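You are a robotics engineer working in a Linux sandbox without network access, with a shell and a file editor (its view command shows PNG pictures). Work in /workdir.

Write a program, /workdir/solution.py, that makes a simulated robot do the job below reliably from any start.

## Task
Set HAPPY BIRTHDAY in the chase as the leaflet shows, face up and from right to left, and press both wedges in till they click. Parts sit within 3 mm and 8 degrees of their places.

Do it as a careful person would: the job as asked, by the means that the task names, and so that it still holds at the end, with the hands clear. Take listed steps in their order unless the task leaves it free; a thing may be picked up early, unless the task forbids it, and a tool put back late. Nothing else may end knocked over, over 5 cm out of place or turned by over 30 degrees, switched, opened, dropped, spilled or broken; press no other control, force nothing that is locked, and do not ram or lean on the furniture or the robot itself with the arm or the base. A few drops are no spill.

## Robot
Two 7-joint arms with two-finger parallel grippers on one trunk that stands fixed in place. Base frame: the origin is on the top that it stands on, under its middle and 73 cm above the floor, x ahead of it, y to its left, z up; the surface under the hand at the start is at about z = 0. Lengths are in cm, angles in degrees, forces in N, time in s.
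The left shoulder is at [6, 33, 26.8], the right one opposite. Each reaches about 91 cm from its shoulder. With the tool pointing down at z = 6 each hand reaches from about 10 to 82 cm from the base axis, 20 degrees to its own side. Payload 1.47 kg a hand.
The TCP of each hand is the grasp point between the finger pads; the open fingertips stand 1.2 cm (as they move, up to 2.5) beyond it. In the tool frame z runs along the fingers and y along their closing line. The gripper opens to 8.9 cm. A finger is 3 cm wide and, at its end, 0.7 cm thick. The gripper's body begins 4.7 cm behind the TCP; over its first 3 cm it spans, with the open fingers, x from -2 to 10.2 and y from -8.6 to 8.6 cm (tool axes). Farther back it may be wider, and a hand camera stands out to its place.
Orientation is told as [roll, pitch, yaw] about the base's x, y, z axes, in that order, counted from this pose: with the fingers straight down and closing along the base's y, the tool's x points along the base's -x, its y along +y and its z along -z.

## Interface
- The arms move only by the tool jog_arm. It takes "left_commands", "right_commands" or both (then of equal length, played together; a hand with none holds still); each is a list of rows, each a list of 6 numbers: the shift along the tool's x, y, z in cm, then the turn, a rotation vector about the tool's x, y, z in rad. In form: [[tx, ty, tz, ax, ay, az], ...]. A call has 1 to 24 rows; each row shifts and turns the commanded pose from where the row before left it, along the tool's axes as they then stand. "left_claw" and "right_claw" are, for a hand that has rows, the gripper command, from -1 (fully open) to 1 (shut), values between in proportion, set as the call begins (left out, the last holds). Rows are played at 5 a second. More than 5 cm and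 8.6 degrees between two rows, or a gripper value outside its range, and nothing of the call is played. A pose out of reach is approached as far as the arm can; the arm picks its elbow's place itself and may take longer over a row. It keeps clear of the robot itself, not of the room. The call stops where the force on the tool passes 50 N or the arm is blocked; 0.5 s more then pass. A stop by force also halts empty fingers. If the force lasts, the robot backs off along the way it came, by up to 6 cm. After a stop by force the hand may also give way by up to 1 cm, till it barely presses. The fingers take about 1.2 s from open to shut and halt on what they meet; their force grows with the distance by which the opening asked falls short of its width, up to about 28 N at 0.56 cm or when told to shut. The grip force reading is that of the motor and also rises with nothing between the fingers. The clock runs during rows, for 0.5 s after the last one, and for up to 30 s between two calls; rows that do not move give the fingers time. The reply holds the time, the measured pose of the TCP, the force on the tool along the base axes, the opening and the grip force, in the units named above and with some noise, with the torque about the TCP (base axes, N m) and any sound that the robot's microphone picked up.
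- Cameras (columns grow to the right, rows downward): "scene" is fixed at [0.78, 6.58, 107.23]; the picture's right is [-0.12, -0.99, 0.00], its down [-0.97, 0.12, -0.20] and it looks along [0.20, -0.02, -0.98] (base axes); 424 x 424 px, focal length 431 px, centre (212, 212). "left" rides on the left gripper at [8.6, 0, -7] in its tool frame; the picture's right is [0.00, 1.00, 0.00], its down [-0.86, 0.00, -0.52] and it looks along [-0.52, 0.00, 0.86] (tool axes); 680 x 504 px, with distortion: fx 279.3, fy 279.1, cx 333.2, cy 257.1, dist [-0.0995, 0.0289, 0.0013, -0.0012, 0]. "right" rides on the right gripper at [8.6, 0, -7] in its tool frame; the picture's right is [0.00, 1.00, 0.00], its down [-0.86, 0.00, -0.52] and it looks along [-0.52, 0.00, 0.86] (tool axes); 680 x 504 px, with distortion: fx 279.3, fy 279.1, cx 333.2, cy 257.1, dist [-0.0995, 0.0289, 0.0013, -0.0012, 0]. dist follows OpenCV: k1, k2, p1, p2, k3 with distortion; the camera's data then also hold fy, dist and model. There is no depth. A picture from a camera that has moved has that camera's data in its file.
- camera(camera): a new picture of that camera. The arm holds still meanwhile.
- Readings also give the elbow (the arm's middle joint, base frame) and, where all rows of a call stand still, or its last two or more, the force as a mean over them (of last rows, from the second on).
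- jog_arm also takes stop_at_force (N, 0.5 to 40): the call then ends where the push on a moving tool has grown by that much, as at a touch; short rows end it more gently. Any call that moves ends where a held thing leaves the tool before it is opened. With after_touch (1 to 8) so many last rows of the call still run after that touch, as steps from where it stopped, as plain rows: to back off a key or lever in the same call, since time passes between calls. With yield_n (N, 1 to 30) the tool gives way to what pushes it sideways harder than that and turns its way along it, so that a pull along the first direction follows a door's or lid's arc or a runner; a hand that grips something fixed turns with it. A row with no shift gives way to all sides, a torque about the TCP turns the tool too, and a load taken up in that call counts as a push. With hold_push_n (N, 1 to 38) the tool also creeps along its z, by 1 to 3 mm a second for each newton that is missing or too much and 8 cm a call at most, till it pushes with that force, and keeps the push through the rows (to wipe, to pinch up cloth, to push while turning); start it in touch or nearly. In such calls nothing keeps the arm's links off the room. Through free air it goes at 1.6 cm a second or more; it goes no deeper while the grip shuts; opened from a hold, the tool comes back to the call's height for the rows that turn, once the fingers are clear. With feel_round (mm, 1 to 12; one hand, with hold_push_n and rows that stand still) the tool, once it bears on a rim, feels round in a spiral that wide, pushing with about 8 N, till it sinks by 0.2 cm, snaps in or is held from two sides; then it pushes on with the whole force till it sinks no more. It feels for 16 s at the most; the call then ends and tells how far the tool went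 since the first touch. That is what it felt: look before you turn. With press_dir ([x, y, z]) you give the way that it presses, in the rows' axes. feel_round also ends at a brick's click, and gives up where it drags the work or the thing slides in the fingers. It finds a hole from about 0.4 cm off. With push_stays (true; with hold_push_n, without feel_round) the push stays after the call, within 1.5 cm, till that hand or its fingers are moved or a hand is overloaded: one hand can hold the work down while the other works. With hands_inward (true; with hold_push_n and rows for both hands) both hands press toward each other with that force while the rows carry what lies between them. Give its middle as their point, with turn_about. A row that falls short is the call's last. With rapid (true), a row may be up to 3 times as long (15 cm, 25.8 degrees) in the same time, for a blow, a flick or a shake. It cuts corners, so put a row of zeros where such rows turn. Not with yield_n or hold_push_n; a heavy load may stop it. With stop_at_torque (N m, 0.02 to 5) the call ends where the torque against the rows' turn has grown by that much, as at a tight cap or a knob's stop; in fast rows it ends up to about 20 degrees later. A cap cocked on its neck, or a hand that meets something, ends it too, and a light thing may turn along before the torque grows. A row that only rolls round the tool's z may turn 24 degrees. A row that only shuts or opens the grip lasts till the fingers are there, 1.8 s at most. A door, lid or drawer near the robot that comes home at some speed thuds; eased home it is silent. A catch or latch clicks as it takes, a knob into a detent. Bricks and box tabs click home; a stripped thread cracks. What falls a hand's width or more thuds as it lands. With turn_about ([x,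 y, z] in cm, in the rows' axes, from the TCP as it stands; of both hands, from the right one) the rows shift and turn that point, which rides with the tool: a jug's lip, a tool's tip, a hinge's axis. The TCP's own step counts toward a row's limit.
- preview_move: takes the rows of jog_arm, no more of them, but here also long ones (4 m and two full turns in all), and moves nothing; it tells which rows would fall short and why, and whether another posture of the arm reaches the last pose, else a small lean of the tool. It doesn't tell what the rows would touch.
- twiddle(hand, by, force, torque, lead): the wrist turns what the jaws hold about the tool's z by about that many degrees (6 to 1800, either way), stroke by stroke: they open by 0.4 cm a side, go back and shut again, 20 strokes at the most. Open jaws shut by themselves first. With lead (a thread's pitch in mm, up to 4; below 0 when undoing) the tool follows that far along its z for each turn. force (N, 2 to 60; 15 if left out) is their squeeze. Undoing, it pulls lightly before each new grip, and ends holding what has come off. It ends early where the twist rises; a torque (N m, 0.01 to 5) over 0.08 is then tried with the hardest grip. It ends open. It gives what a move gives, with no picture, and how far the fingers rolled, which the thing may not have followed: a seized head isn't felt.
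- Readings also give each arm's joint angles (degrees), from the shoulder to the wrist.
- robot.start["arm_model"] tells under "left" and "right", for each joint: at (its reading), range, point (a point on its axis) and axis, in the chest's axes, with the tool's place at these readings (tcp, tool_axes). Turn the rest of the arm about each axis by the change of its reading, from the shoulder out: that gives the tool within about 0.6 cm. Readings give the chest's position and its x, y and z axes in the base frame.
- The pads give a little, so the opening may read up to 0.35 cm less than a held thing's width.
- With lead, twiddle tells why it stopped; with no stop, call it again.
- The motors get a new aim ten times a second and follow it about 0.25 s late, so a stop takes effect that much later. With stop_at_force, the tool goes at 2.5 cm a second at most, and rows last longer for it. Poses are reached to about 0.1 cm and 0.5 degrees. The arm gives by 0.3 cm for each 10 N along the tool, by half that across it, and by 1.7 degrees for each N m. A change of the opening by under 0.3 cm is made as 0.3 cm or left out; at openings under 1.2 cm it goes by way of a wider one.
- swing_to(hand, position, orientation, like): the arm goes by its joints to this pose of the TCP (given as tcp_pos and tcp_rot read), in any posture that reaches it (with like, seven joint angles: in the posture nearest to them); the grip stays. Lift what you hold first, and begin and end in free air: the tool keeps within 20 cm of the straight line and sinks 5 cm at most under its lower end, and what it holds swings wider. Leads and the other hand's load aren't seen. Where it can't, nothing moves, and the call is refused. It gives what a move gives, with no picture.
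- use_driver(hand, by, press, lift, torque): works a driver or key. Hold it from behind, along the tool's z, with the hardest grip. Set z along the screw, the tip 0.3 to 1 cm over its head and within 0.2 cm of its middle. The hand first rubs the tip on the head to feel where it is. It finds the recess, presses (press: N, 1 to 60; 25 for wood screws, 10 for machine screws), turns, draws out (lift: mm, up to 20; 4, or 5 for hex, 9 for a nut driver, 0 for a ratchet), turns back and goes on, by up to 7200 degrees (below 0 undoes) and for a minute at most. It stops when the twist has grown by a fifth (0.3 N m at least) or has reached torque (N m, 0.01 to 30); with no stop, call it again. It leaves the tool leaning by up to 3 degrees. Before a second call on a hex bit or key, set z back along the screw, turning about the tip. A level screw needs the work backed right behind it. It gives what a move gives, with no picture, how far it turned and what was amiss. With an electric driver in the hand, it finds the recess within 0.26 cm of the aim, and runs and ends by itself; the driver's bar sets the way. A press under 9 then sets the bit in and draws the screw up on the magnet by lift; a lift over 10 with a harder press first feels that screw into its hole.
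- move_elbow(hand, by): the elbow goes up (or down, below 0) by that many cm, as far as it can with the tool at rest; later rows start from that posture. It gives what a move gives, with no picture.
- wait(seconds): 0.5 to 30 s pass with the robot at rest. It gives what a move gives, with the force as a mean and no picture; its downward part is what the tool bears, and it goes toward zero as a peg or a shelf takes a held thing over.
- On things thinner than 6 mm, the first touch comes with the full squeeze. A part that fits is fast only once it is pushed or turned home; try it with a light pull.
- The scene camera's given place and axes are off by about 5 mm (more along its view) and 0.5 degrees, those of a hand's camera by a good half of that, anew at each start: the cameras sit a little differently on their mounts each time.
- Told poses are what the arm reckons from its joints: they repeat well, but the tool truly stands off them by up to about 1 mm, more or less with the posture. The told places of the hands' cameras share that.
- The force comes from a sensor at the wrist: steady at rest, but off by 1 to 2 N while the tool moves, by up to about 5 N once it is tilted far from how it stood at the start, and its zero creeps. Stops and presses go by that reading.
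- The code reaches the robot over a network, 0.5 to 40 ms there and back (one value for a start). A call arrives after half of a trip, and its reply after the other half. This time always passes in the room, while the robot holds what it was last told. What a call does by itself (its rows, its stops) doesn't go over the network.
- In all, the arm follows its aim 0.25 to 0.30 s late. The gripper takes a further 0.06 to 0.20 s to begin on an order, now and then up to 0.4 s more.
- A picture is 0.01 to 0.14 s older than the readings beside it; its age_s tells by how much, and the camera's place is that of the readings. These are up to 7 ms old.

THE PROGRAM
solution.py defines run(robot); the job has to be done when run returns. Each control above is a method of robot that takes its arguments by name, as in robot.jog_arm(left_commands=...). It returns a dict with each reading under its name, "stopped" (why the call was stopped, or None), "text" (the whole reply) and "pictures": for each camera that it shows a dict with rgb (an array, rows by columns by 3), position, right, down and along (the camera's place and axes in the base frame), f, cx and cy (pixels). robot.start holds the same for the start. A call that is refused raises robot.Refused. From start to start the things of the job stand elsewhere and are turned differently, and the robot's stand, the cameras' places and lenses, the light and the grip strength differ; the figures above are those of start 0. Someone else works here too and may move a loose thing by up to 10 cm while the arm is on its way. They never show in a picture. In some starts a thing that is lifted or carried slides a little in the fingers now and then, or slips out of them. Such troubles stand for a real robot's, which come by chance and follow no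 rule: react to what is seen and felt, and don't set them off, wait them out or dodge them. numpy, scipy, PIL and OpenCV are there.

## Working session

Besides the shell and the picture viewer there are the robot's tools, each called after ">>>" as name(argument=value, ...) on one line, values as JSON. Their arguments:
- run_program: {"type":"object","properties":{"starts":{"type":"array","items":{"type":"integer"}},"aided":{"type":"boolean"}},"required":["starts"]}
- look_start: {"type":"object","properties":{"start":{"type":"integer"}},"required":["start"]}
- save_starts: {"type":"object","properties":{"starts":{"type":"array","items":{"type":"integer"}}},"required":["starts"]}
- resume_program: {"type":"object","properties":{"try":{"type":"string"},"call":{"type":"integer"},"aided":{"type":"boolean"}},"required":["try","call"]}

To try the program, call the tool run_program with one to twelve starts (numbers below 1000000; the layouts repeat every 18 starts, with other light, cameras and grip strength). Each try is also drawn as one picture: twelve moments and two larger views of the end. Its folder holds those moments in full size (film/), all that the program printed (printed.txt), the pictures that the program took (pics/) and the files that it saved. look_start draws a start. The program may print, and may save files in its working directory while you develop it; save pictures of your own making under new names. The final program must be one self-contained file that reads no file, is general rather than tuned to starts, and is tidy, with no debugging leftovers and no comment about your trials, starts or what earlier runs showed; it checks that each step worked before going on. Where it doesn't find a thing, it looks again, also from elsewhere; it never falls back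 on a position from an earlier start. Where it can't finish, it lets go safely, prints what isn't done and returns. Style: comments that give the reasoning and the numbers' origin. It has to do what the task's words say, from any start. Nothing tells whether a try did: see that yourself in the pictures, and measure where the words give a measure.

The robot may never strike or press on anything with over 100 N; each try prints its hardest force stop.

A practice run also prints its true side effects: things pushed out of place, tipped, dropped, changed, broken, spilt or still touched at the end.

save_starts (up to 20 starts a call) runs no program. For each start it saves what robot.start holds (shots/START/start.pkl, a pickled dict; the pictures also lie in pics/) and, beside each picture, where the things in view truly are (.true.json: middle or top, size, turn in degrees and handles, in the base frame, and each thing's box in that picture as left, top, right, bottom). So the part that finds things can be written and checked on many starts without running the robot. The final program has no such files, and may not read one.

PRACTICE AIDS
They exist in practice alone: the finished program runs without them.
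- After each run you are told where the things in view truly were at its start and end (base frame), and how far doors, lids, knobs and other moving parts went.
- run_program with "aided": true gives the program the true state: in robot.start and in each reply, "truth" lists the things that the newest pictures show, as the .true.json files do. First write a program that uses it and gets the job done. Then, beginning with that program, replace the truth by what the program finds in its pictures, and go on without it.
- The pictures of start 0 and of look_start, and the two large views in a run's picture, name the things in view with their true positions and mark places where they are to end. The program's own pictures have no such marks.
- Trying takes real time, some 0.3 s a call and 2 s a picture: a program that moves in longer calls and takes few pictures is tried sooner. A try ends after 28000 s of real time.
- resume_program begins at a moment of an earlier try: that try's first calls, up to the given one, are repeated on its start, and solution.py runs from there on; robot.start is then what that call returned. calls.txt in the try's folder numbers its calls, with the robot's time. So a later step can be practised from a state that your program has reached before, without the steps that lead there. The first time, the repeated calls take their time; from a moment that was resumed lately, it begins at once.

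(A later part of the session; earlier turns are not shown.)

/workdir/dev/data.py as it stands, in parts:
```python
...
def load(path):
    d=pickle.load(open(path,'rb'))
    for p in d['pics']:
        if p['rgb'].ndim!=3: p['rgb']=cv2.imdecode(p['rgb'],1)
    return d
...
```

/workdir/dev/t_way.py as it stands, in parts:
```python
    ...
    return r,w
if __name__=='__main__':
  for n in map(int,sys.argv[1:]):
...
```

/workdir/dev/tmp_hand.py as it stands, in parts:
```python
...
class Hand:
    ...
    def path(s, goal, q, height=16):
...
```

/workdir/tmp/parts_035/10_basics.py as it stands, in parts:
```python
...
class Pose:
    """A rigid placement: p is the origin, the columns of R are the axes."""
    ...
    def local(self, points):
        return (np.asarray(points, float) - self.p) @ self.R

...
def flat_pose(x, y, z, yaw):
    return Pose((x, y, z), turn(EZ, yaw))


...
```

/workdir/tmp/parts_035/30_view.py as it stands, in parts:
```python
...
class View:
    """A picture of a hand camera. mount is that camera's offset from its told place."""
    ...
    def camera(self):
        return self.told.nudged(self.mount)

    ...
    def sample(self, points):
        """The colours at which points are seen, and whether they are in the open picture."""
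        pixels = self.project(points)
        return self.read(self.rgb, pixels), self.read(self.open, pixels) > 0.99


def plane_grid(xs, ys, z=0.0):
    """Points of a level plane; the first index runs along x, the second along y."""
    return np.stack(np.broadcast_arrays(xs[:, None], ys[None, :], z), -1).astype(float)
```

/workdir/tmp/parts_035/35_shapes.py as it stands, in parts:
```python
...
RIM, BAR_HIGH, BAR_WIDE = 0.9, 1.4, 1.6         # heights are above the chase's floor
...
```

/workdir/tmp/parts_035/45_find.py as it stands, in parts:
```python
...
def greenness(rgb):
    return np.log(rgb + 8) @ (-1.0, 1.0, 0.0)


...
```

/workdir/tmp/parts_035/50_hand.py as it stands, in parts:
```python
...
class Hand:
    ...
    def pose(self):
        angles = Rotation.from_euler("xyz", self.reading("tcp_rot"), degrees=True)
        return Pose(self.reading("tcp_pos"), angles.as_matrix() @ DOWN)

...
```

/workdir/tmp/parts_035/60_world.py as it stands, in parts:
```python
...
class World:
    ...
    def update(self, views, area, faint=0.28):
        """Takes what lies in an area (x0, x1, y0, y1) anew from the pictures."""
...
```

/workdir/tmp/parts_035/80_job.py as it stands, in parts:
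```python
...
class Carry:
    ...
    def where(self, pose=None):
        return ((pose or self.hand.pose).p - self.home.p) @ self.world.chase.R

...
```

View /workdir/tmp/a.png

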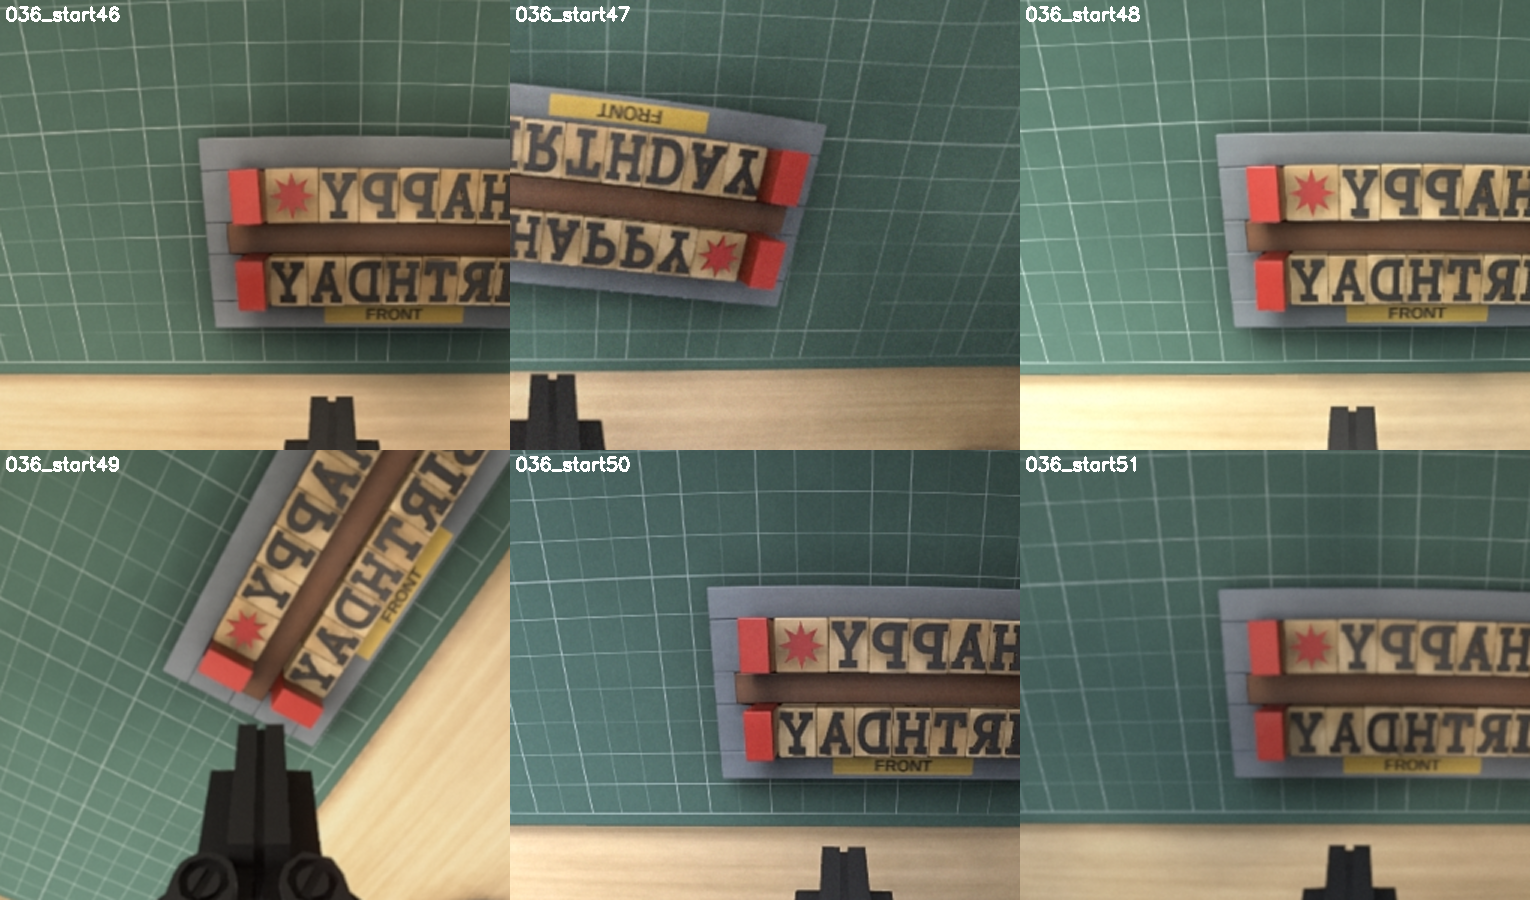

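>>> run_program(starts=[52,53,54,57,76,78])

```text
start 52: the program ran to its end; ended at 1065 s after 700 calls; force stops 0; side effects: none; picture: runs/037_start52/film.png
truly, at the start (base frame, cm): type chase middle [24.5, 3.0, 1.9], turned -90.0 degrees; spacing bar middle [36.0, 3.0, 1.6], turned -90.0 degrees; star block middle [41.5, 1.6, 2.1], turned -61.0 degrees; letter h block middle [29.0, 29.9, 2.1], turned -137.0 degrees; letter a block middle [11.3, 12.9, 1.2], turned -81.0 degrees; letter p block middle [33.4, 34.3, 2.1], turned 31.0 degrees; letter p block middle [38.0, -32.5, 2.1], turned 175.0 degrees; star block middle [16.6, 26.4, 2.1], turned -154.0 degrees; letter b block middle [43.6, 27.9, 2.1], turned 84.0 degrees; letter i block middle [30.1, -18.8, 2.1], turned -105.0 degrees; letter r block middle [19.0, -23.3, 2.1], turned -44.0 degrees; letter t block middle [7.9, -20.2, 1.2], turned -110.0 degrees; letter h block middle [26.7, -32.7, 2.1], turned 85.0 degrees; letter d block middle [27.9, -28.0, 2.1], turned -158.0 degrees; letter a block middle [38.5, -26.9, 2.1], turned 156.0 degrees; letter y block middle [23.4, 19.2, 2.1], turned 89.0 degrees
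truly, at the end (base frame, cm): type chase middle [24.5, 3.0, 1.9], turned -90.0 degrees; spacing bar middle [24.5, 2.9, 2.7], turned 90.0 degrees; star block middle [26.7, -4.1, 3.2], turned 90.0 degrees; letter h block middle [26.7, -1.8, 3.2], turned 90.0 degrees; letter a block middle [22.3, 6.9, 3.2], turned -90.0 degrees; letter p block middle [26.7, 4.2, 3.2], turned -90.0 degrees; letter p block middle [26.7, 2.2, 3.2], turned -90.0 degrees; letter y block middle [22.3, 8.9, 3.2], turned -90.0 degrees; star block middle [26.7, 8.5, 3.2], turned -90.0 degrees; letter b block middle [22.4, -4.4, 3.2], turned -90.0 degrees; letter i block middle [22.3, -2.8, 3.2], turned -90.0 degrees; letter r block middle [22.4, -1.1, 3.2], turned -90.0 degrees; letter t block middle [22.3, 0.9, 3.2], turned -90.0 degrees; letter h block middle [22.4, 2.9, 3.2], turned 90.0 degrees; letter d block middle [22.3, 4.9, 3.2], turned -90.0 degrees; letter a block middle [26.7, 0.2, 3.2], turned -90.0 degrees
Trying again: the bar slipped out of the fingers
Trying again: the wedge slipped out of the fingers
HAPPY BIRTHDAY is set and both wedges have clicked.

start 53: the program ran to its end; ended at 931 s after 624 calls; force stops 0; side effects: none; picture: runs/037_start53/film.png
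truly, at the start (base frame, cm): type chase middle [29.8, 5.8, 1.9], turned 72.0 degrees; spacing bar middle [41.0, 8.0, 1.6], turned -90.0 degrees; star block middle [45.4, -2.3, 2.1], turned 34.0 degrees; letter h block middle [48.0, 31.4, 2.1], turned 149.0 degrees; letter p block middle [40.5, 36.2, 2.1], turned 7.0 degrees; letter p block middle [47.3, -27.2, 2.1], turned -79.0 degrees; letter y block middle [18.3, 32.9, 1.3], turned 112.0 degrees; star block middle [25.5, 28.3, 2.1], turned 52.0 degrees; letter b block middle [31.4, 41.6, 2.1], turned -159.0 degrees; letter i block middle [40.0, -10.8, 2.1], turned -172.0 degrees; letter r block middle [13.7, -15.0, 1.2], turned 51.0 degrees; letter t block middle [25.0, -18.9, 2.1], turned -12.0 degrees; letter h block middle [31.3, -25.3, 2.1], turned 89.0 degrees; letter d block middle [37.8, -19.3, 2.1], turned 163.0 degrees; letter a block middle [40.1, -24.9, 2.1], turned -135.0 degrees; letter y block middle [31.5, 30.9, 2.1], turned -96.0 degrees
truly, at the end (base frame, cm): type chase middle [29.8, 5.8, 1.9], turned 72.0 degrees; spacing bar middle [29.8, 5.9, 2.7], turned -108.0 degrees; star block middle [29.9, 13.3, 3.2], turned 72.0 degrees; letter h block middle [31.9, 5.3, 3.2], turned 72.0 degrees; letter a block middle [30.7, 1.5, 3.2], turned 72.0 degrees; letter p block middle [27.9, 7.2, 3.2], turned 72.0 degrees; letter p block middle [27.3, 5.3, 3.2], turned 72.0 degrees; letter y block middle [30.1, -0.4, 3.2], turned 72.0 degrees; star block middle [26.0, 1.2, 3.2], turned 72.0 degrees; letter b block middle [34.1, 12.3, 3.2], turned 72.0 degrees; letter i block middle [33.6, 10.7, 3.2], turned -108.0 degrees; letter r block middle [33.1, 9.1, 3.2], turned 72.0 degrees; letter t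 block middle [32.5, 7.2, 3.2], turned 72.0 degrees; letter h block middle [29.2, 11.0, 3.2], turned 72.0 degrees; letter d block middle [31.3, 3.4, 3.2], turned 72.0 degrees; letter a block middle [28.6, 9.1, 3.2], turned 72.0 degrees
HAPPY BIRTHDAY is set and both wedges have clicked.

start 54: the program ran to its end; ended at 727 s after 554 calls; force stops 0; side effects: none; picture: runs/037_start54/film.png
truly, at the start (base frame, cm): type chase middle [30.4, -0.1, 1.9], turned -104.0 degrees; spacing bar middle [47.9, 11.7, 1.6], turned -80.0 degrees; star block middle [37.5, -14.5, 2.1], turned 178.0 degrees; letter h block middle [41.5, 29.7, 2.1], turned -77.0 degrees; letter a block middle [15.7, 7.9, 1.2], turned -41.0 degrees; letter p block middle [38.6, 23.2, 2.1], turned 95.0 degrees; letter p block middle [46.5, -30.3, 2.1], turned -71.0 degrees; letter y block middle [10.4, 19.2, 1.2], turned -121.0 degrees; star block middle [21.7, 34.4, 2.1], turned -71.0 degrees; letter b block middle [32.9, 32.7, 2.1], turned -65.0 degrees; letter i block middle [43.4, -20.5, 2.1], turned 28.0 degrees; letter r block middle [21.8, -14.6, 2.1], turned 15.0 degrees; letter t block middle [21.8, -28.0, 2.1], turned 178.0 degrees; letter h block middle [46.1, -34.8, 2.1], turned 89.0 degrees; letter d block middle [39.1, -36.7, 2.1], turned -70.0 degrees; letter a block middle [32.1, -36.7, 2.1], turned -58.0 degrees
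truly, at the end (base frame, cm): type chase middle [30.4, -0.1, 1.9], turned -104.0 degrees; spacing bar middle [27.3, -4.9, 3.4], turned 75.0 degrees; star block middle [30.5, -6.6, 3.2], turned 77.0 degrees; letter h block middle [41.5, 29.7, 2.1], turned -77.0 degrees; letter a block middle [15.7, 7.9, 1.2], turned -41.0 degrees; letter p block middle [38.6, 23.2, 2.1], turned 95.0 degrees; letter p block middle [46.5, -30.3, 2.1], turned -71.0 degrees; letter y block middle [10.4, 19.2, 1.2], turned -121.0 degrees; star block middle [42.9, -1.9, 2.1], turned 180.0 degrees; letter b block middle [32.9, 32.7, 2.1], turned -65.0 degrees; letter i block middle [43.4, -20.5, 2.1], turned 28.0 degrees; letter r block middle [21.8, -14.6, 2.1], turned 15.0 degrees; letter t block middle [21.8, -28.0, 2.1], turned 178.0 degrees; letter h block middle [46.1, -34.8, 2.1], turned 89.0 degrees; letter d block middle [39.1, -36.7, 2.1], turned -70.0 degrees; letter a block middle [32.1, -36.7, 2.1], turned -58.0 degrees
Trying again: the star does not go into its row
Trying again: the star does not go into its row
Trying again: the star does not go into its row
Trying again: the star does not go into its row
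Trying again: the star does not go into its row
Trying again: the star does not go into its row
Trying again: the star does not go into its row
Trying again: the star does not go into its row
Trying again: the star does not go into its row
Trying again: the star does not go into its row
Trying again: the star does not go into its row
Trying again: the star does not go into its row
Trying again: the star does not go into its row
Not done: star, H, A, P, P, Y, star, B, I, R, T, H, D, A, Y, wedge, wedge.

start 57: the program ran to its end; ended at 882 s after 568 calls; force stops 0; side effects: none; picture: runs/037_start57/film.png
truly, at the start (base frame, cm): type chase middle [29.5, 3.0, 1.9], turned -90.0 degrees; spacing bar middle [45.6, 23.7, 1.6], turned 76.0 degrees; star block middle [42.8, 6.3, 2.1], turned -49.0 degrees; letter h block middle [32.0, 38.3, 2.1], turned -47.0 degrees; letter a block middle [12.6, 0.1, 1.2], turned 28.0 degrees; letter p block middle [41.1, 39.0, 2.1], turned -79.0 degrees; letter p block middle [45.0, -28.9, 2.1], turned -80.0 degrees; letter y block middle [21.0, 28.9, 2.1], turned -9.0 degrees; star block middle [22.8, 36.0, 2.1], turned -152.0 degrees; letter b block middle [34.3, 32.4, 2.1], turned -85.0 degrees; letter i block middle [45.9, -16.7, 2.1], turned -180.0 degrees; letter r block middle [21.0, -1.2, 2.1], turned 94.0 degrees; letter t block middle [23.3, -12.1, 2.1], turned 55.0 degrees; letter h block middle [45.5, -21.0, 2.1], turned 109.0 degrees; letter d block middle [43.8, -33.0, 2.1], turned 172.0 degrees; letter a block middle [33.6, -32.0, 2.1], turned -54.0 degrees
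truly, at the end (base frame, cm): type chase middle [29.5, 3.0, 1.9], turned -90.0 degrees; spacing bar middle [29.6, 2.9, 2.7], turned -90.0 degrees; star block middle [31.7, -4.1, 3.2], turned -90.0 degrees; letter h block middle [27.3, 2.8, 3.2], turned -90.0 degrees; letter a block middle [27.3, 6.8, 3.2], turned -90.0 degrees; letter p block middle [31.7, 4.2, 3.2], turned -90.0 degrees; letter p block middle [31.7, 2.2, 3.2], turned -90.0 degrees; letter y block middle [27.4, 8.8, 3.2], turned -90.0 degrees; star block middle [31.7, 8.5, 3.2], turned -90.0 degrees; letter b block middle [27.3, -4.5, 3.2], turned -90.0 degrees; letter i block middle [27.3, -2.8, 3.2], turned 90.0 degrees; letter r block middle [27.3, -1.2, 3.2], turned -90.0 degrees; letter t block middle [27.3, 0.8, 3.2], turned -90.0 degrees; letter h block middle [31.7, -1.8, 3.2], turned -90.0 degrees; letter d block middle [27.3, 4.8, 3.2], turned -90.0 degrees; letter a block middle [31.7, 0.2, 3.2], turned -90.0 degrees
HAPPY BIRTHDAY is set and both wedges have clicked.

start 76: the program ran to its end; ended at 1165 s after 724 calls; force stops 0; side effects: none; picture: runs/037_start76/film.png
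truly, at the start (base frame, cm): type chase middle [29.5, -2.0, 1.9], turned -90.0 degrees; spacing bar middle [44.3, -1.3, 1.6], turned 89.0 degrees; star block middle [40.5, -16.4, 2.1], turned 17.0 degrees; letter h block middle [47.2, 34.7, 2.1], turned -177.0 degrees; letter a block middle [18.8, -2.2, 1.6], turned -52.0 degrees; letter p block middle [42.3, 32.4, 2.1], turned -174.0 degrees; letter p block middle [48.3, -32.3, 2.1], turned 80.0 degrees; letter y block middle [10.7, 23.6, 1.2], turned 177.0 degrees; star block middle [25.0, 32.4, 2.1], turned -93.0 degrees; letter b block middle [48.4, 26.0, 2.1], turned 37.0 degrees; letter i block middle [45.5, -24.1, 2.1], turned -54.0 degrees; letter r block middle [15.7, -22.8, 1.2], turned -96.0 degrees; letter t block middle [26.6, -28.1, 2.1], turned 33.0 degrees; letter h block middle [31.4, -35.3, 2.1], turned -101.0 degrees; letter d block middle [43.7, -30.6, 2.1], turned 128.0 degrees; letter a block middle [33.5, -26.1, 2.1], turned 56.0 degrees
truly, at the end (base frame, cm): type chase middle [29.5, -2.0, 1.9], turned -90.0 degrees; spacing bar middle [29.5, -2.1, 2.7], turned -90.0 degrees; star block middle [31.7, -9.1, 3.2], turned -90.0 degrees; letter h block middle [31.7, -6.8, 3.2], turned -90.0 degrees; letter a block middle [27.3, 1.9, 3.2], turned -90.0 degrees; letter p block middle [31.7, -0.8, 3.2], turned -90.0 degrees; letter p block middle [31.7, -2.8, 3.2], turned -90.0 degrees; letter y block middle [27.3, 3.9, 3.2], turned -90.0 degrees; star block middle [31.7, 3.5, 3.2], turned -90.0 degrees; letter b block middle [27.3, -9.4, 3.2], turned -90.0 degrees; letter i block middle [27.3, -7.8, 3.2], turned 90.0 degrees; letter r block middle [27.3, -6.1, 3.2], turned -90.0 degrees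; letter t block middle [27.3, -4.1, 3.2], turned -90.0 degrees; letter h block middle [27.3, -2.1, 3.2], turned -90.0 degrees; letter d block middle [27.3, -0.1, 3.2], turned -90.0 degrees; letter a block middle [31.7, -4.8, 3.2], turned -90.0 degrees
Trying again: the H slipped out of the fingers
Trying again: the D has turned in the fingers
Trying again: the Y slipped out of the fingers
HAPPY BIRTHDAY is set and both wedges have clicked.

start 78: the program ran to its end; ended at 1226 s after 773 calls; force stops 0; side effects: none; picture: runs/037_start78/film.png
truly, at the start (base frame, cm): type chase middle [24.5, -17.0, 1.9], turned -90.0 degrees; spacing bar middle [42.1, 2.2, 1.6], turned -107.0 degrees; star block middle [40.9, -27.3, 2.1], turned -52.0 degrees; letter h block middle [34.1, 8.4, 2.1], turned -113.0 degrees; letter a block middle [12.5, -12.5, 1.0], turned -168.0 degrees; letter p block middle [26.7, 17.4, 2.1], turned 148.0 degrees; letter p block middle [43.6, -41.8, 2.1], turned -163.0 degrees; letter y block middle [15.9, 5.3, 2.1], turned 77.0 degrees; star block middle [8.4, 12.2, 1.2], turned -153.0 degrees; letter b block middle [43.2, 19.9, 2.1], turned 150.0 degrees; letter i block middle [43.8, -19.7, 2.1], turned -69.0 degrees; letter t block middle [3.3, -20.4, 1.2], turned -145.0 degrees; letter h block middle [38.5, -51.9, 2.1], turned -7.0 degrees; letter d block middle [31.6, -53.0, 2.1], turned -73.0 degrees; letter a block middle [33.4, -44.8, 2.1], turned 117.0 degrees; letter y block middle [10.0, -9.4, 1.2], turned 137.0 degrees
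truly, at the end (base frame, cm): type chase middle [24.5, -17.0, 1.9], turned -90.0 degrees; spacing bar middle [24.5, -17.1, 2.7], turned 90.0 degrees; star block middle [26.7, -24.1, 3.2], turned -90.0 degrees; letter h block middle [26.7, -21.8, 3.2], turned -90.0 degrees; letter a block middle [22.4, -13.2, 3.2], turned -90.0 degrees; letter p block middle [26.7, -15.8, 3.2], turned -90.0 degrees; letter p block middle [26.7, -17.8, 3.2], turned -90.0 degrees; letter y block middle [26.7, -13.8, 3.2], turned -90.0 degrees; star block middle [26.7, -11.5, 3.2], turned -90.0 degrees; letter b block middle [22.4, -24.4, 3.2], turned -90.0 degrees; letter i block middle [22.4, -22.8, 3.2], turned -90.0 degrees; letter r block middle [22.3, -21.1, 3.2], turned -90.0 degrees; letter t block middle [22.4, -19.1, 3.2], turned -90.0 degrees; letter h block middle [22.4, -17.2, 3.2], turned -90.0 degrees; letter d block middle [22.4, -15.2, 3.2], turned -90.0 degrees; letter a block middle [26.7, -19.8, 3.2], turned -90.0 degrees
Trying again: the P slipped out of the fingers
HAPPY BIRTHDAY is set and both wedges have clicked.
```

View /workdir/runs/037_start54/film.png

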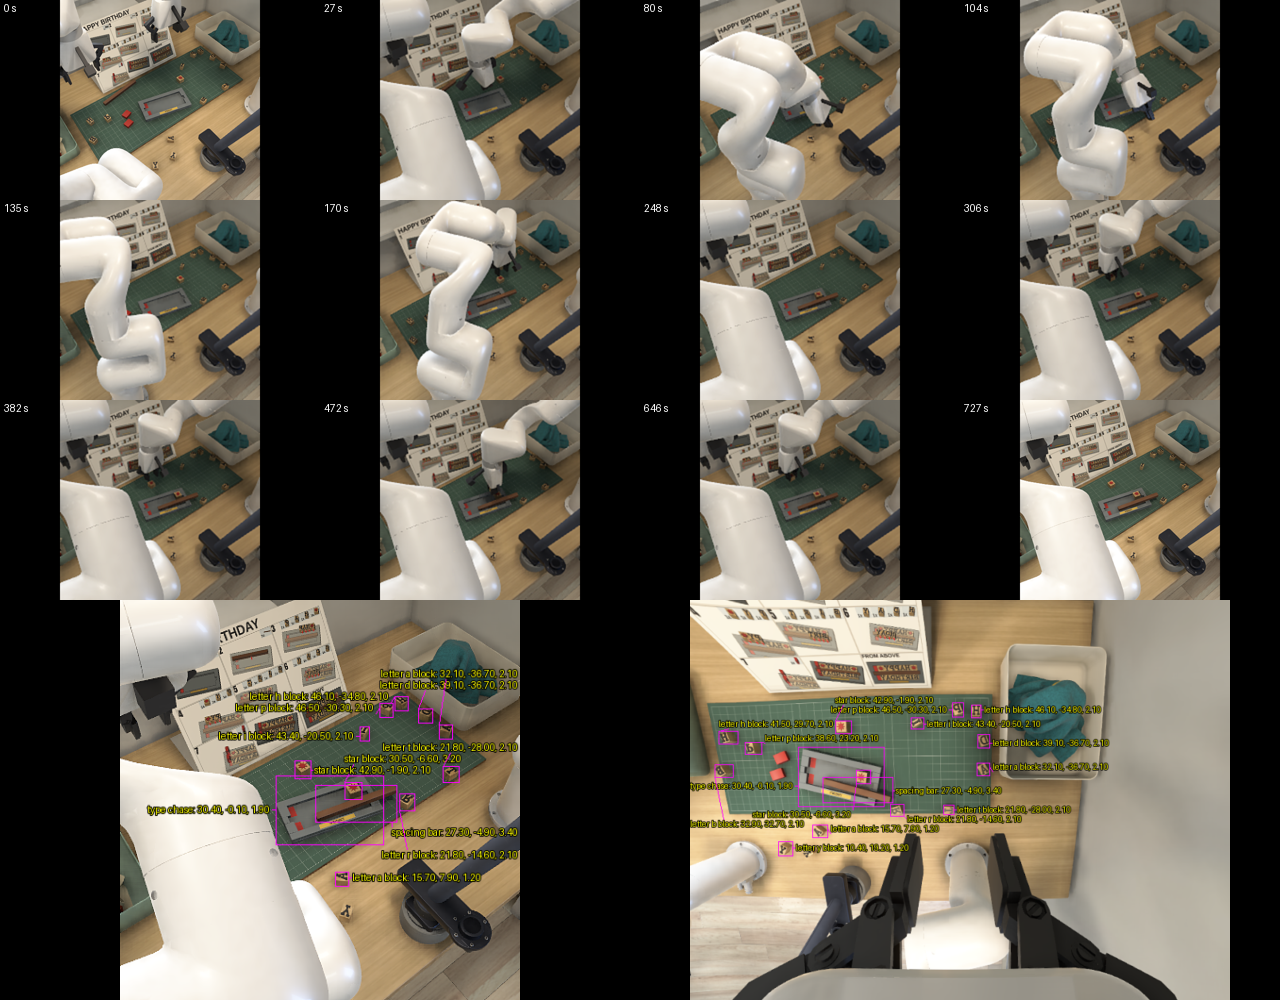

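```bash
cd /workdir; sed -n 1,130p runs/037_start54/calls.txt | awk '{printf "%s:%s:%s  ", $1,$2,$4} END {print ""}'; ls runs/037_start54/pics | grep png | head -40 | tr '\n' ' '
```

```text
1:3.8:swing_to  2:7.5:swing_to  3:7.5:camera  4:7.5:camera  5:9.7:jog_arm  6:11.6:swing_to  7:11.6:camera  8:14.2:swing_to  9:14.2:camera  10:16.3:swing_to  11:16.4:camera  12:18.1:swing_to  13:18.1:camera  14:20.7:jog_arm  15:22.7:swing_to  16:24.7:swing_to  17:24.7:camera  18:27.0:swing_to  19:27.0:camera  20:29.5:swing_to  21:29.5:camera  22:31.2:swing_to  23:31.2:camera  24:35.2:swing_to  25:35.2:camera  26:36.8:swing_to  27:36.8:camera  28:40.1:swing_to  29:40.1:camera  30:42.2:swing_to  31:42.2:camera  32:44.4:swing_to  33:44.4:camera  34:47.1:swing_to  35:48.9:swing_to  36:50.7:swing_to  37:50.7:camera  38:64.3:swing_to  39:65.4:swing_to  40:65.4:camera  41:67.4:swing_to  42:67.4:camera  43:70.4:swing_to  44:72.6:swing_to  45:73.6:wait  46:73.6:camera  47:79.8:swing_to  48:79.8:camera  49:83.4:swing_to  50:83.4:camera  51:86.6:swing_to  52:86.6:camera  53:91.4:swing_to  54:92.4:swing_to  55:92.4:camera  56:94.3:swing_to  57:95.3:swing_to  58:95.3:camera  59:97.0:jog_arm  60:98.2:swing_to  61:98.2:camera  62:103.0:jog_arm  63:103.9:swing_to  64:108.0:swing_to  65:108.0:camera  66:111.4:swing_to  67:111.4:camera  68:116.3:swing_to  69:116.3:camera  70:118.0:swing_to  71:119.8:swing_to  72:119.8:camera  73:126.5:swing_to  74:128.4:swing_to  75:129.8:jog_arm  76:129.8:camera  77:130.3:preview_move  78:131.2:jog_arm  79:133.2:jog_arm  80:134.5:jog_arm  81:135.9:jog_arm  82:137.8:swing_to  83:139.8:swing_to  84:141.7:swing_to  85:141.7:camera  86:143.6:jog_arm  87:146.0:jog_arm  88:148.7:jog_arm  89:149.9:jog_arm  90:151.2:jog_arm  91:151.2:camera  92:154.4:swing_to  93:155.5:jog_arm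  94:155.5:camera  95:155.8:preview_move  96:157.5:jog_arm  97:159.4:jog_arm  98:160.6:jog_arm  99:161.7:jog_arm  100:163.1:jog_arm  101:169.6:swing_to  102:170.3:jog_arm  103:170.4:camera  104:170.6:preview_move  105:171.5:jog_arm  106:173.5:jog_arm  107:174.6:jog_arm  108:176.1:jog_arm  109:178.6:swing_to  110:181.0:swing_to  111:183.5:swing_to  112:183.5:camera  113:184.6:jog_arm  114:187.3:jog_arm  115:188.1:jog_arm  116:191.6:jog_arm  117:193.1:jog_arm  118:193.8:jog_arm  119:194.6:jog_arm  120:197.4:jog_arm  121:198.1:jog_arm  122:201.7:jog_arm  123:203.2:jog_arm  124:204.0:jog_arm  125:204.7:jog_arm  126:207.6:jog_arm  127:208.3:jog_arm  128:211.9:jog_arm  129:213.4:jog_arm  130:216.6:jog_arm  
000_left.png 000_right.png 000_scene.png 004_left.png 005_right.png 008_left.png 011_left.png 013_left.png 015_left.png 020_right.png 023_right.png 025_right.png 027_right.png 030_right.png 032_right.png 034_right.png 037_right.png 039_right.png 044_left.png 048_left.png 050_left.png 055_left.png 058_left.png 060_left.png 063_left.png 067_left.png 070_left.png 074_left.png 079_left.png 082_left.png 084_left.png 088_left.png 093_left.png 104_left.png 111_left.png 114_left.png 125_left.png 135_left.png 160_left.png 162_left.png 
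```

```bash
cd /workdir; python3 - <<'E'
import cv2,numpy as np,json
names=['088','093','104','111','114','125']
t=[]
for n in names:
    im=cv2.imread(f'runs/037_start54/pics/{n}_left.png'); j=json.load(open(f'runs/037_start54/pics/{n}_left.json'))
    print(n,{k:j[k] for k in j if k in('position','time','age_s')})
    cv2.putText(im,n,(5,25),0,.8,(255,255,255),2); t.append(im)
cv2.imwrite('tmp/a.png',np.vstack([np.hstack(t[:3]),np.hstack(t[3:])]))
E
grep -n camera runs/037_start54/calls.txt | sed -n '28,40p' | tr '\n' ' '
```

```text
088 {'position': [37.11, 36.6, 17.75], 'age_s': 0.029}
093 {'position': [49.32, 3.2, 15.74], 'age_s': 0.025}
104 {'position': [32.34, 8.18, 16.94], 'age_s': 0.015}
111 {'position': [32.8, 8.99, 16.78], 'age_s': 0.042}
114 {'position': [37.62, -5.56, 16.59], 'age_s': 0.045}
125 {'position': [28.5, -14.21, 16.55], 'age_s': 0.019}
69:69 116.3 s camera 72:72 119.8 s camera 76:76 129.8 s camera 85:85 141.7 s camera 91:91 151.2 s camera 94:94 155.5 s camera 103:103 170.4 s camera 112:112 183.5 s camera 134:134 220.2 s camera 136:136 222.2 s camera 138:138 225.2 s camera 140:140 227.4 s camera 142:142 229.8 s camera 
```

View /workdir/tmp/a.png

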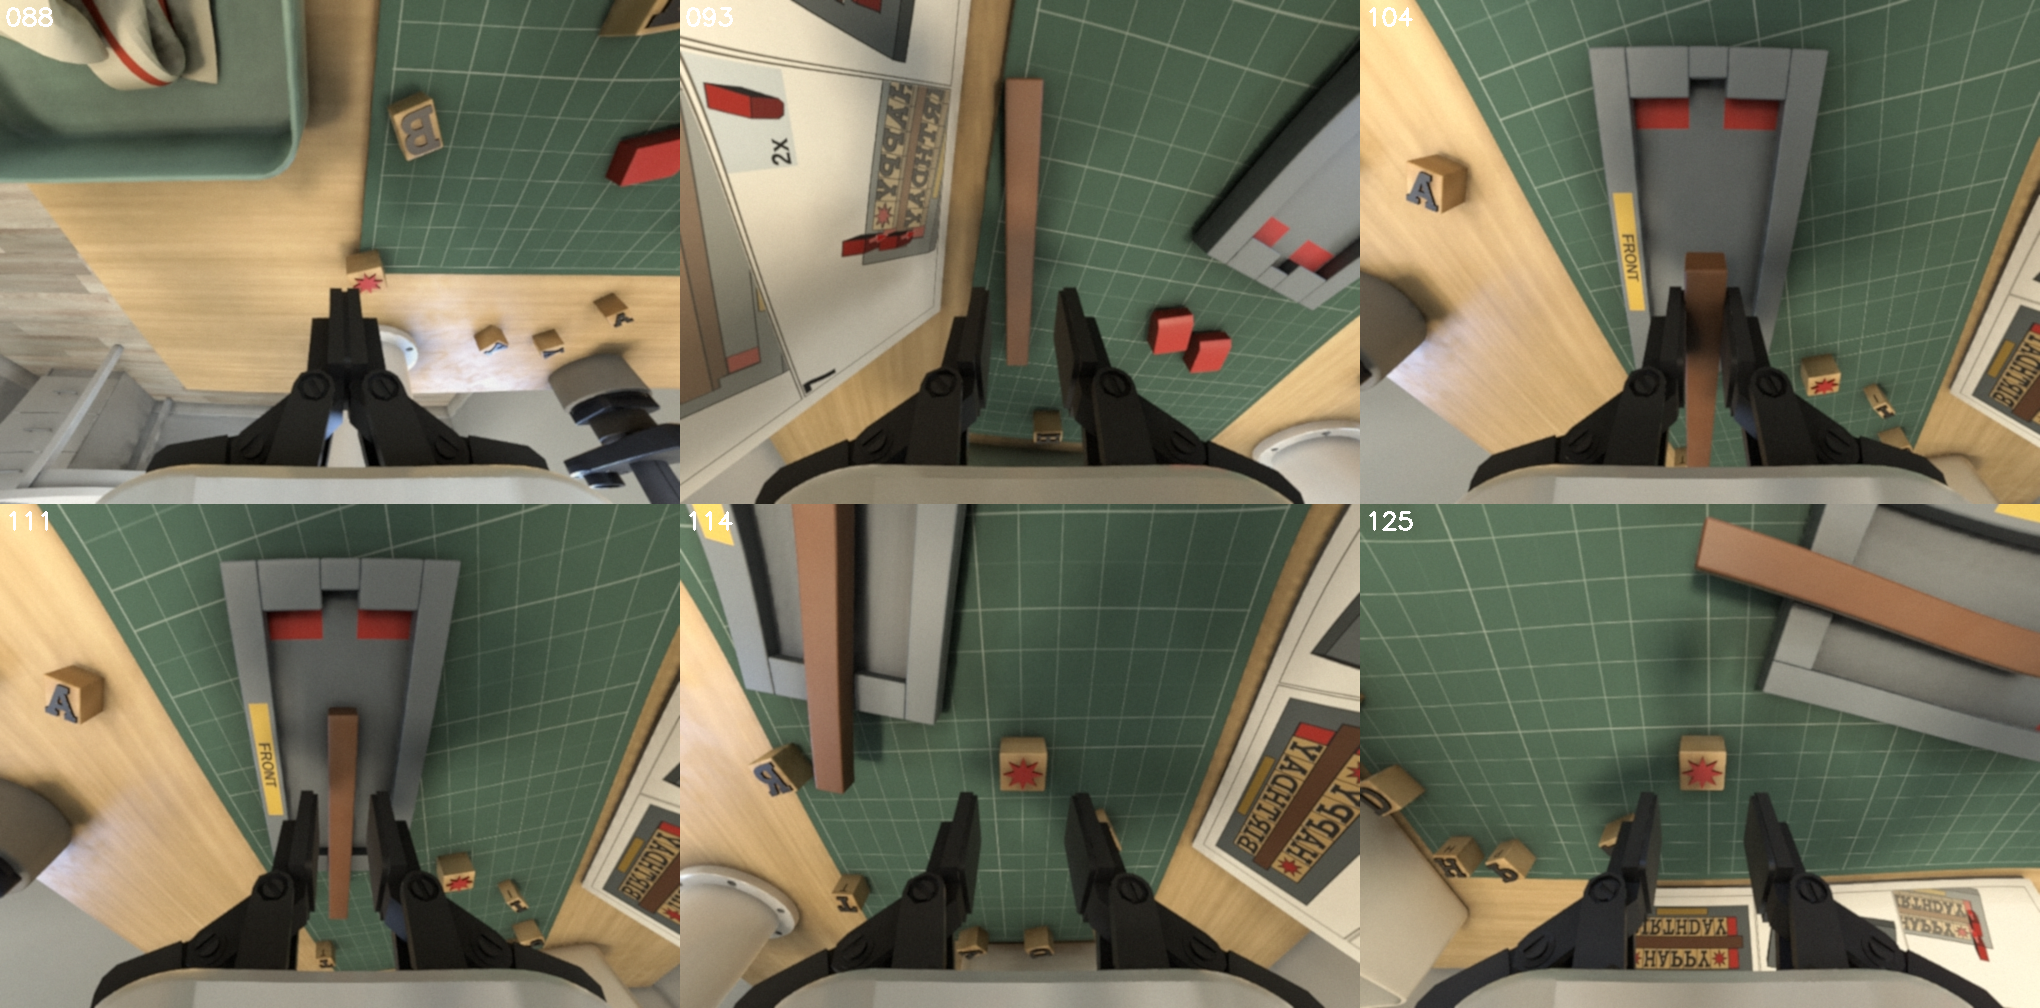

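```bash
cd /workdir; cat dev/replay.py; sed -n 30,60p dev/data.py; ls runs/*/pics.pkl | wc -l; cat runs/037_start54/pics/104_left.json; cat dev/drop.py
```

```text
"""world_at(run, i): a World as it was when picture i was taken (no robot)"""
import sys; sys.path.insert(0,'/workdir/dev')
from sheet import *
G=lib(); globals().update(G); G['log']=print
np.set_printoptions(precision=2,suppress=True,linewidth=200)
class Fake: pass
def world_at(run,i,V=None):
    V=V or runviews(run,G); v=V[i]; n=int(run.split('start')[1])%18
    r=Fake(); r.start=dict(pickle.load(open(f'/workdir/shots/{n}/start.pkl','rb'))); w=World(r)
    for h in w.hands: r.start[h.name+'_joint angles']=h.waiting
    w.readings=r.start; w.mat,w.chase,w.loose,w.set,w.doubts=v.mat,v.chase,list(v.loose),list(v.set),list(v.doubts)
    return w,V
def runviews(f,g):
    """views of a run of the debug build, with the world state at each picture"""
    import functools, cv2
    if not f.endswith('.pkl'): f=sorted(glob.glob('/workdir/runs/'+f+'*'))[0]+'/pics.pkl'
    d=pickle.load(open(f,'rb')); P=g['Pose']; T=g['Thing']
    last={p['hand']:p for p in d['pics']}
    @functools.lru_cache(30)
    def one(i):
        p=dict(d['pics'][i]); p['rgb']=cv2.imdecode(p['rgb'],1); l=last[p['hand']]
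        v=g['View'](p,p['gap'],l['mount'],l.get('gain',1.0)); v.hand=p['hand']; v.truth=p['truth']
        v.chase=p['chase'] and P(*p['chase']); v.mat=p['mat'] and P(*p['mat']); v.doubts=p['doubts']
        v.held=p['held'] and T(p['held'][0],P(*p['held'][1])); v.set=[T(k,P(*q)) for k,q in p['set']]; v.loose=[T(k,P(*q)) for k,q in p['loose']]
        return v
    return Lazy(len(d['pics']),one)
73
{"position": [32.34, 8.18, 16.94], "right": [0.9693, -0.2462, -0.0023], "down": [-0.2101, -0.8319, 0.5137], "along": [-0.1284, -0.4974, -0.858], "f": 279.3, "cx": 333.2, "cy": 257.1, "fy": 279.1, "dist": [-0.0995, 0.0289, 0.0013, -0.0012, 0], "model": "radial", "age_s": 0.015}_sight = Carry.sight_in
def _sight_in(self, place):
    w, hand = self.world, self.hand
    if not hasattr(w, 'rng'):
        w.rng = np.random.default_rng(int(w.robot.start['pictures']['left']['rgb'].sum()) % 100000); w.phase = int(w.rng.integers(3)); w.had = set()
    k = len(w.set)
    if k not in w.had and (k % 3 == w.phase or k > 15):
        w.had.add(k)
        shift = np.r_[w.rng.uniform(-2.5, 2.5, 2), w.rng.uniform(0, 1)]
        hand.move(Pose(hand.aim.p + shift, turn(EZ, w.rng.uniform(-20, 20)) @ hand.aim.R))
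        lost = hand.held.moved(hand.pose); hand.held = None
        hand.grip(hand.gap + 1.5); hand.grip(0)
        raise Dropped(lost)
    return _sight(self, place)
Carry.sight_in = _sight_in
```

```bash
cd /workdir; cat > dev/mk_bar.py <<'E'
"""collects the pictures with the bar held, just set, and just before its pick, into tmp/bars.pkl"""
import pickle,glob
out=[]
for f in sorted(glob.glob('/workdir/runs/0[23]*/pics.pkl')):
    try: P=pickle.load(open(f,'rb'))['pics']
    except Exception as e: continue
    if not P or 'held' not in P[0]: continue
    last={p['hand']:p for p in P}; run=f.split('/')[-2]; n=0
    for i,p in enumerate(P):
        if p['held'] and p['held'][0]=='bar' and n<3:
            n+=1
            for tag,k in (('pick',i-1),('held',i),('set',i+1)):
                if k>=len(P): continue
                q=dict(P[k])
                if tag=='pick' and (q['held'] or not any(a=='bar' for a,_ in q['loose'])): continue
                if tag=='set' and (q['held'] or k+1>=len(P) or not any(a=='bar' for a,_ in P[k+1]['set'])): continue
                q.update(tag=tag,run=run,i=k,mount=last[q['hand']]['mount'],gain=last[q['hand']].get('gain',1.0))
                if tag=='set': q['chase']=P[k+1]['chase']
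                out.append(q)
    del P
pickle.dump(out,open('/workdir/tmp/bars.pkl','wb'))
import collections; print(collections.Counter(q['tag'] for q in out))
E
python3 dev/mk_bar.py
cat > dev/t_bar2.py <<'E'
import sys; sys.path.insert(0,'/workdir/dev')
from replay import *
B=pickle.load(open('/workdir/tmp/bars.pkl','rb'))
def view(p):
    p=dict(p); p['rgb']=cv2.imdecode(p['rgb'],1); return View(p,p['gap'],p['mount'],p['gain'])
def pose_of(p,v):
    if p['tag']=='held': return v.tool@Pose(*p['held'][1])
    if p['tag']=='set': return Pose(*p['chase'])
    return Pose(*[q for k,q in p['loose'] if k=='bar'][0])
def toward(pose,v):
    return pose if pose.local(v.camera.p)[0]>0 else pose@flat_pose(0,0,0,180)
if __name__=='__main__':
    cols=[]
    for tag in('pick','held','set'):
        rows=[]
        for p in B:
            if p['tag']!=tag: continue
            v=view(p); pose=toward(pose_of(p,v),v)
            rgb,seen=v.sample(pose(plane_grid(np.arange(-13,13.01,.1),np.arange(-.4,.41,.2),BAR_HIGH)))
            g=greenness(rgb.mean(1)); s=seen.all(1)
            strip=np.where(s[:,None],rgb.mean(1),(0,0,255))[None].repeat(5,0)[...,::-1]
            red=np.where(s[:,None],np.where((g<-0.1)[:,None],(0,0,200),(230,230,230)),(255,0,0))[None].repeat(3,0)
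            rows+= [strip,red]
        im=np.vstack(rows).clip(0,255).astype(np.uint8); im=cv2.resize(im,None,fx=2,fy=1,interpolation=cv2.INTER_NEAREST)
        cols.append(im); print(tag,len(rows)//2)
    H=max(len(c) for c in cols)
    cv2.imwrite('/workdir/tmp/a.png',np.hstack([np.pad(c,((0,H-len(c)),(0,10),(0,0))) for c in cols]))
E
python3 dev/t_bar2.py
```

```text
Counter({'held': 53, 'pick': 51, 'set': 42})
pick 51
held 53
set 42
```

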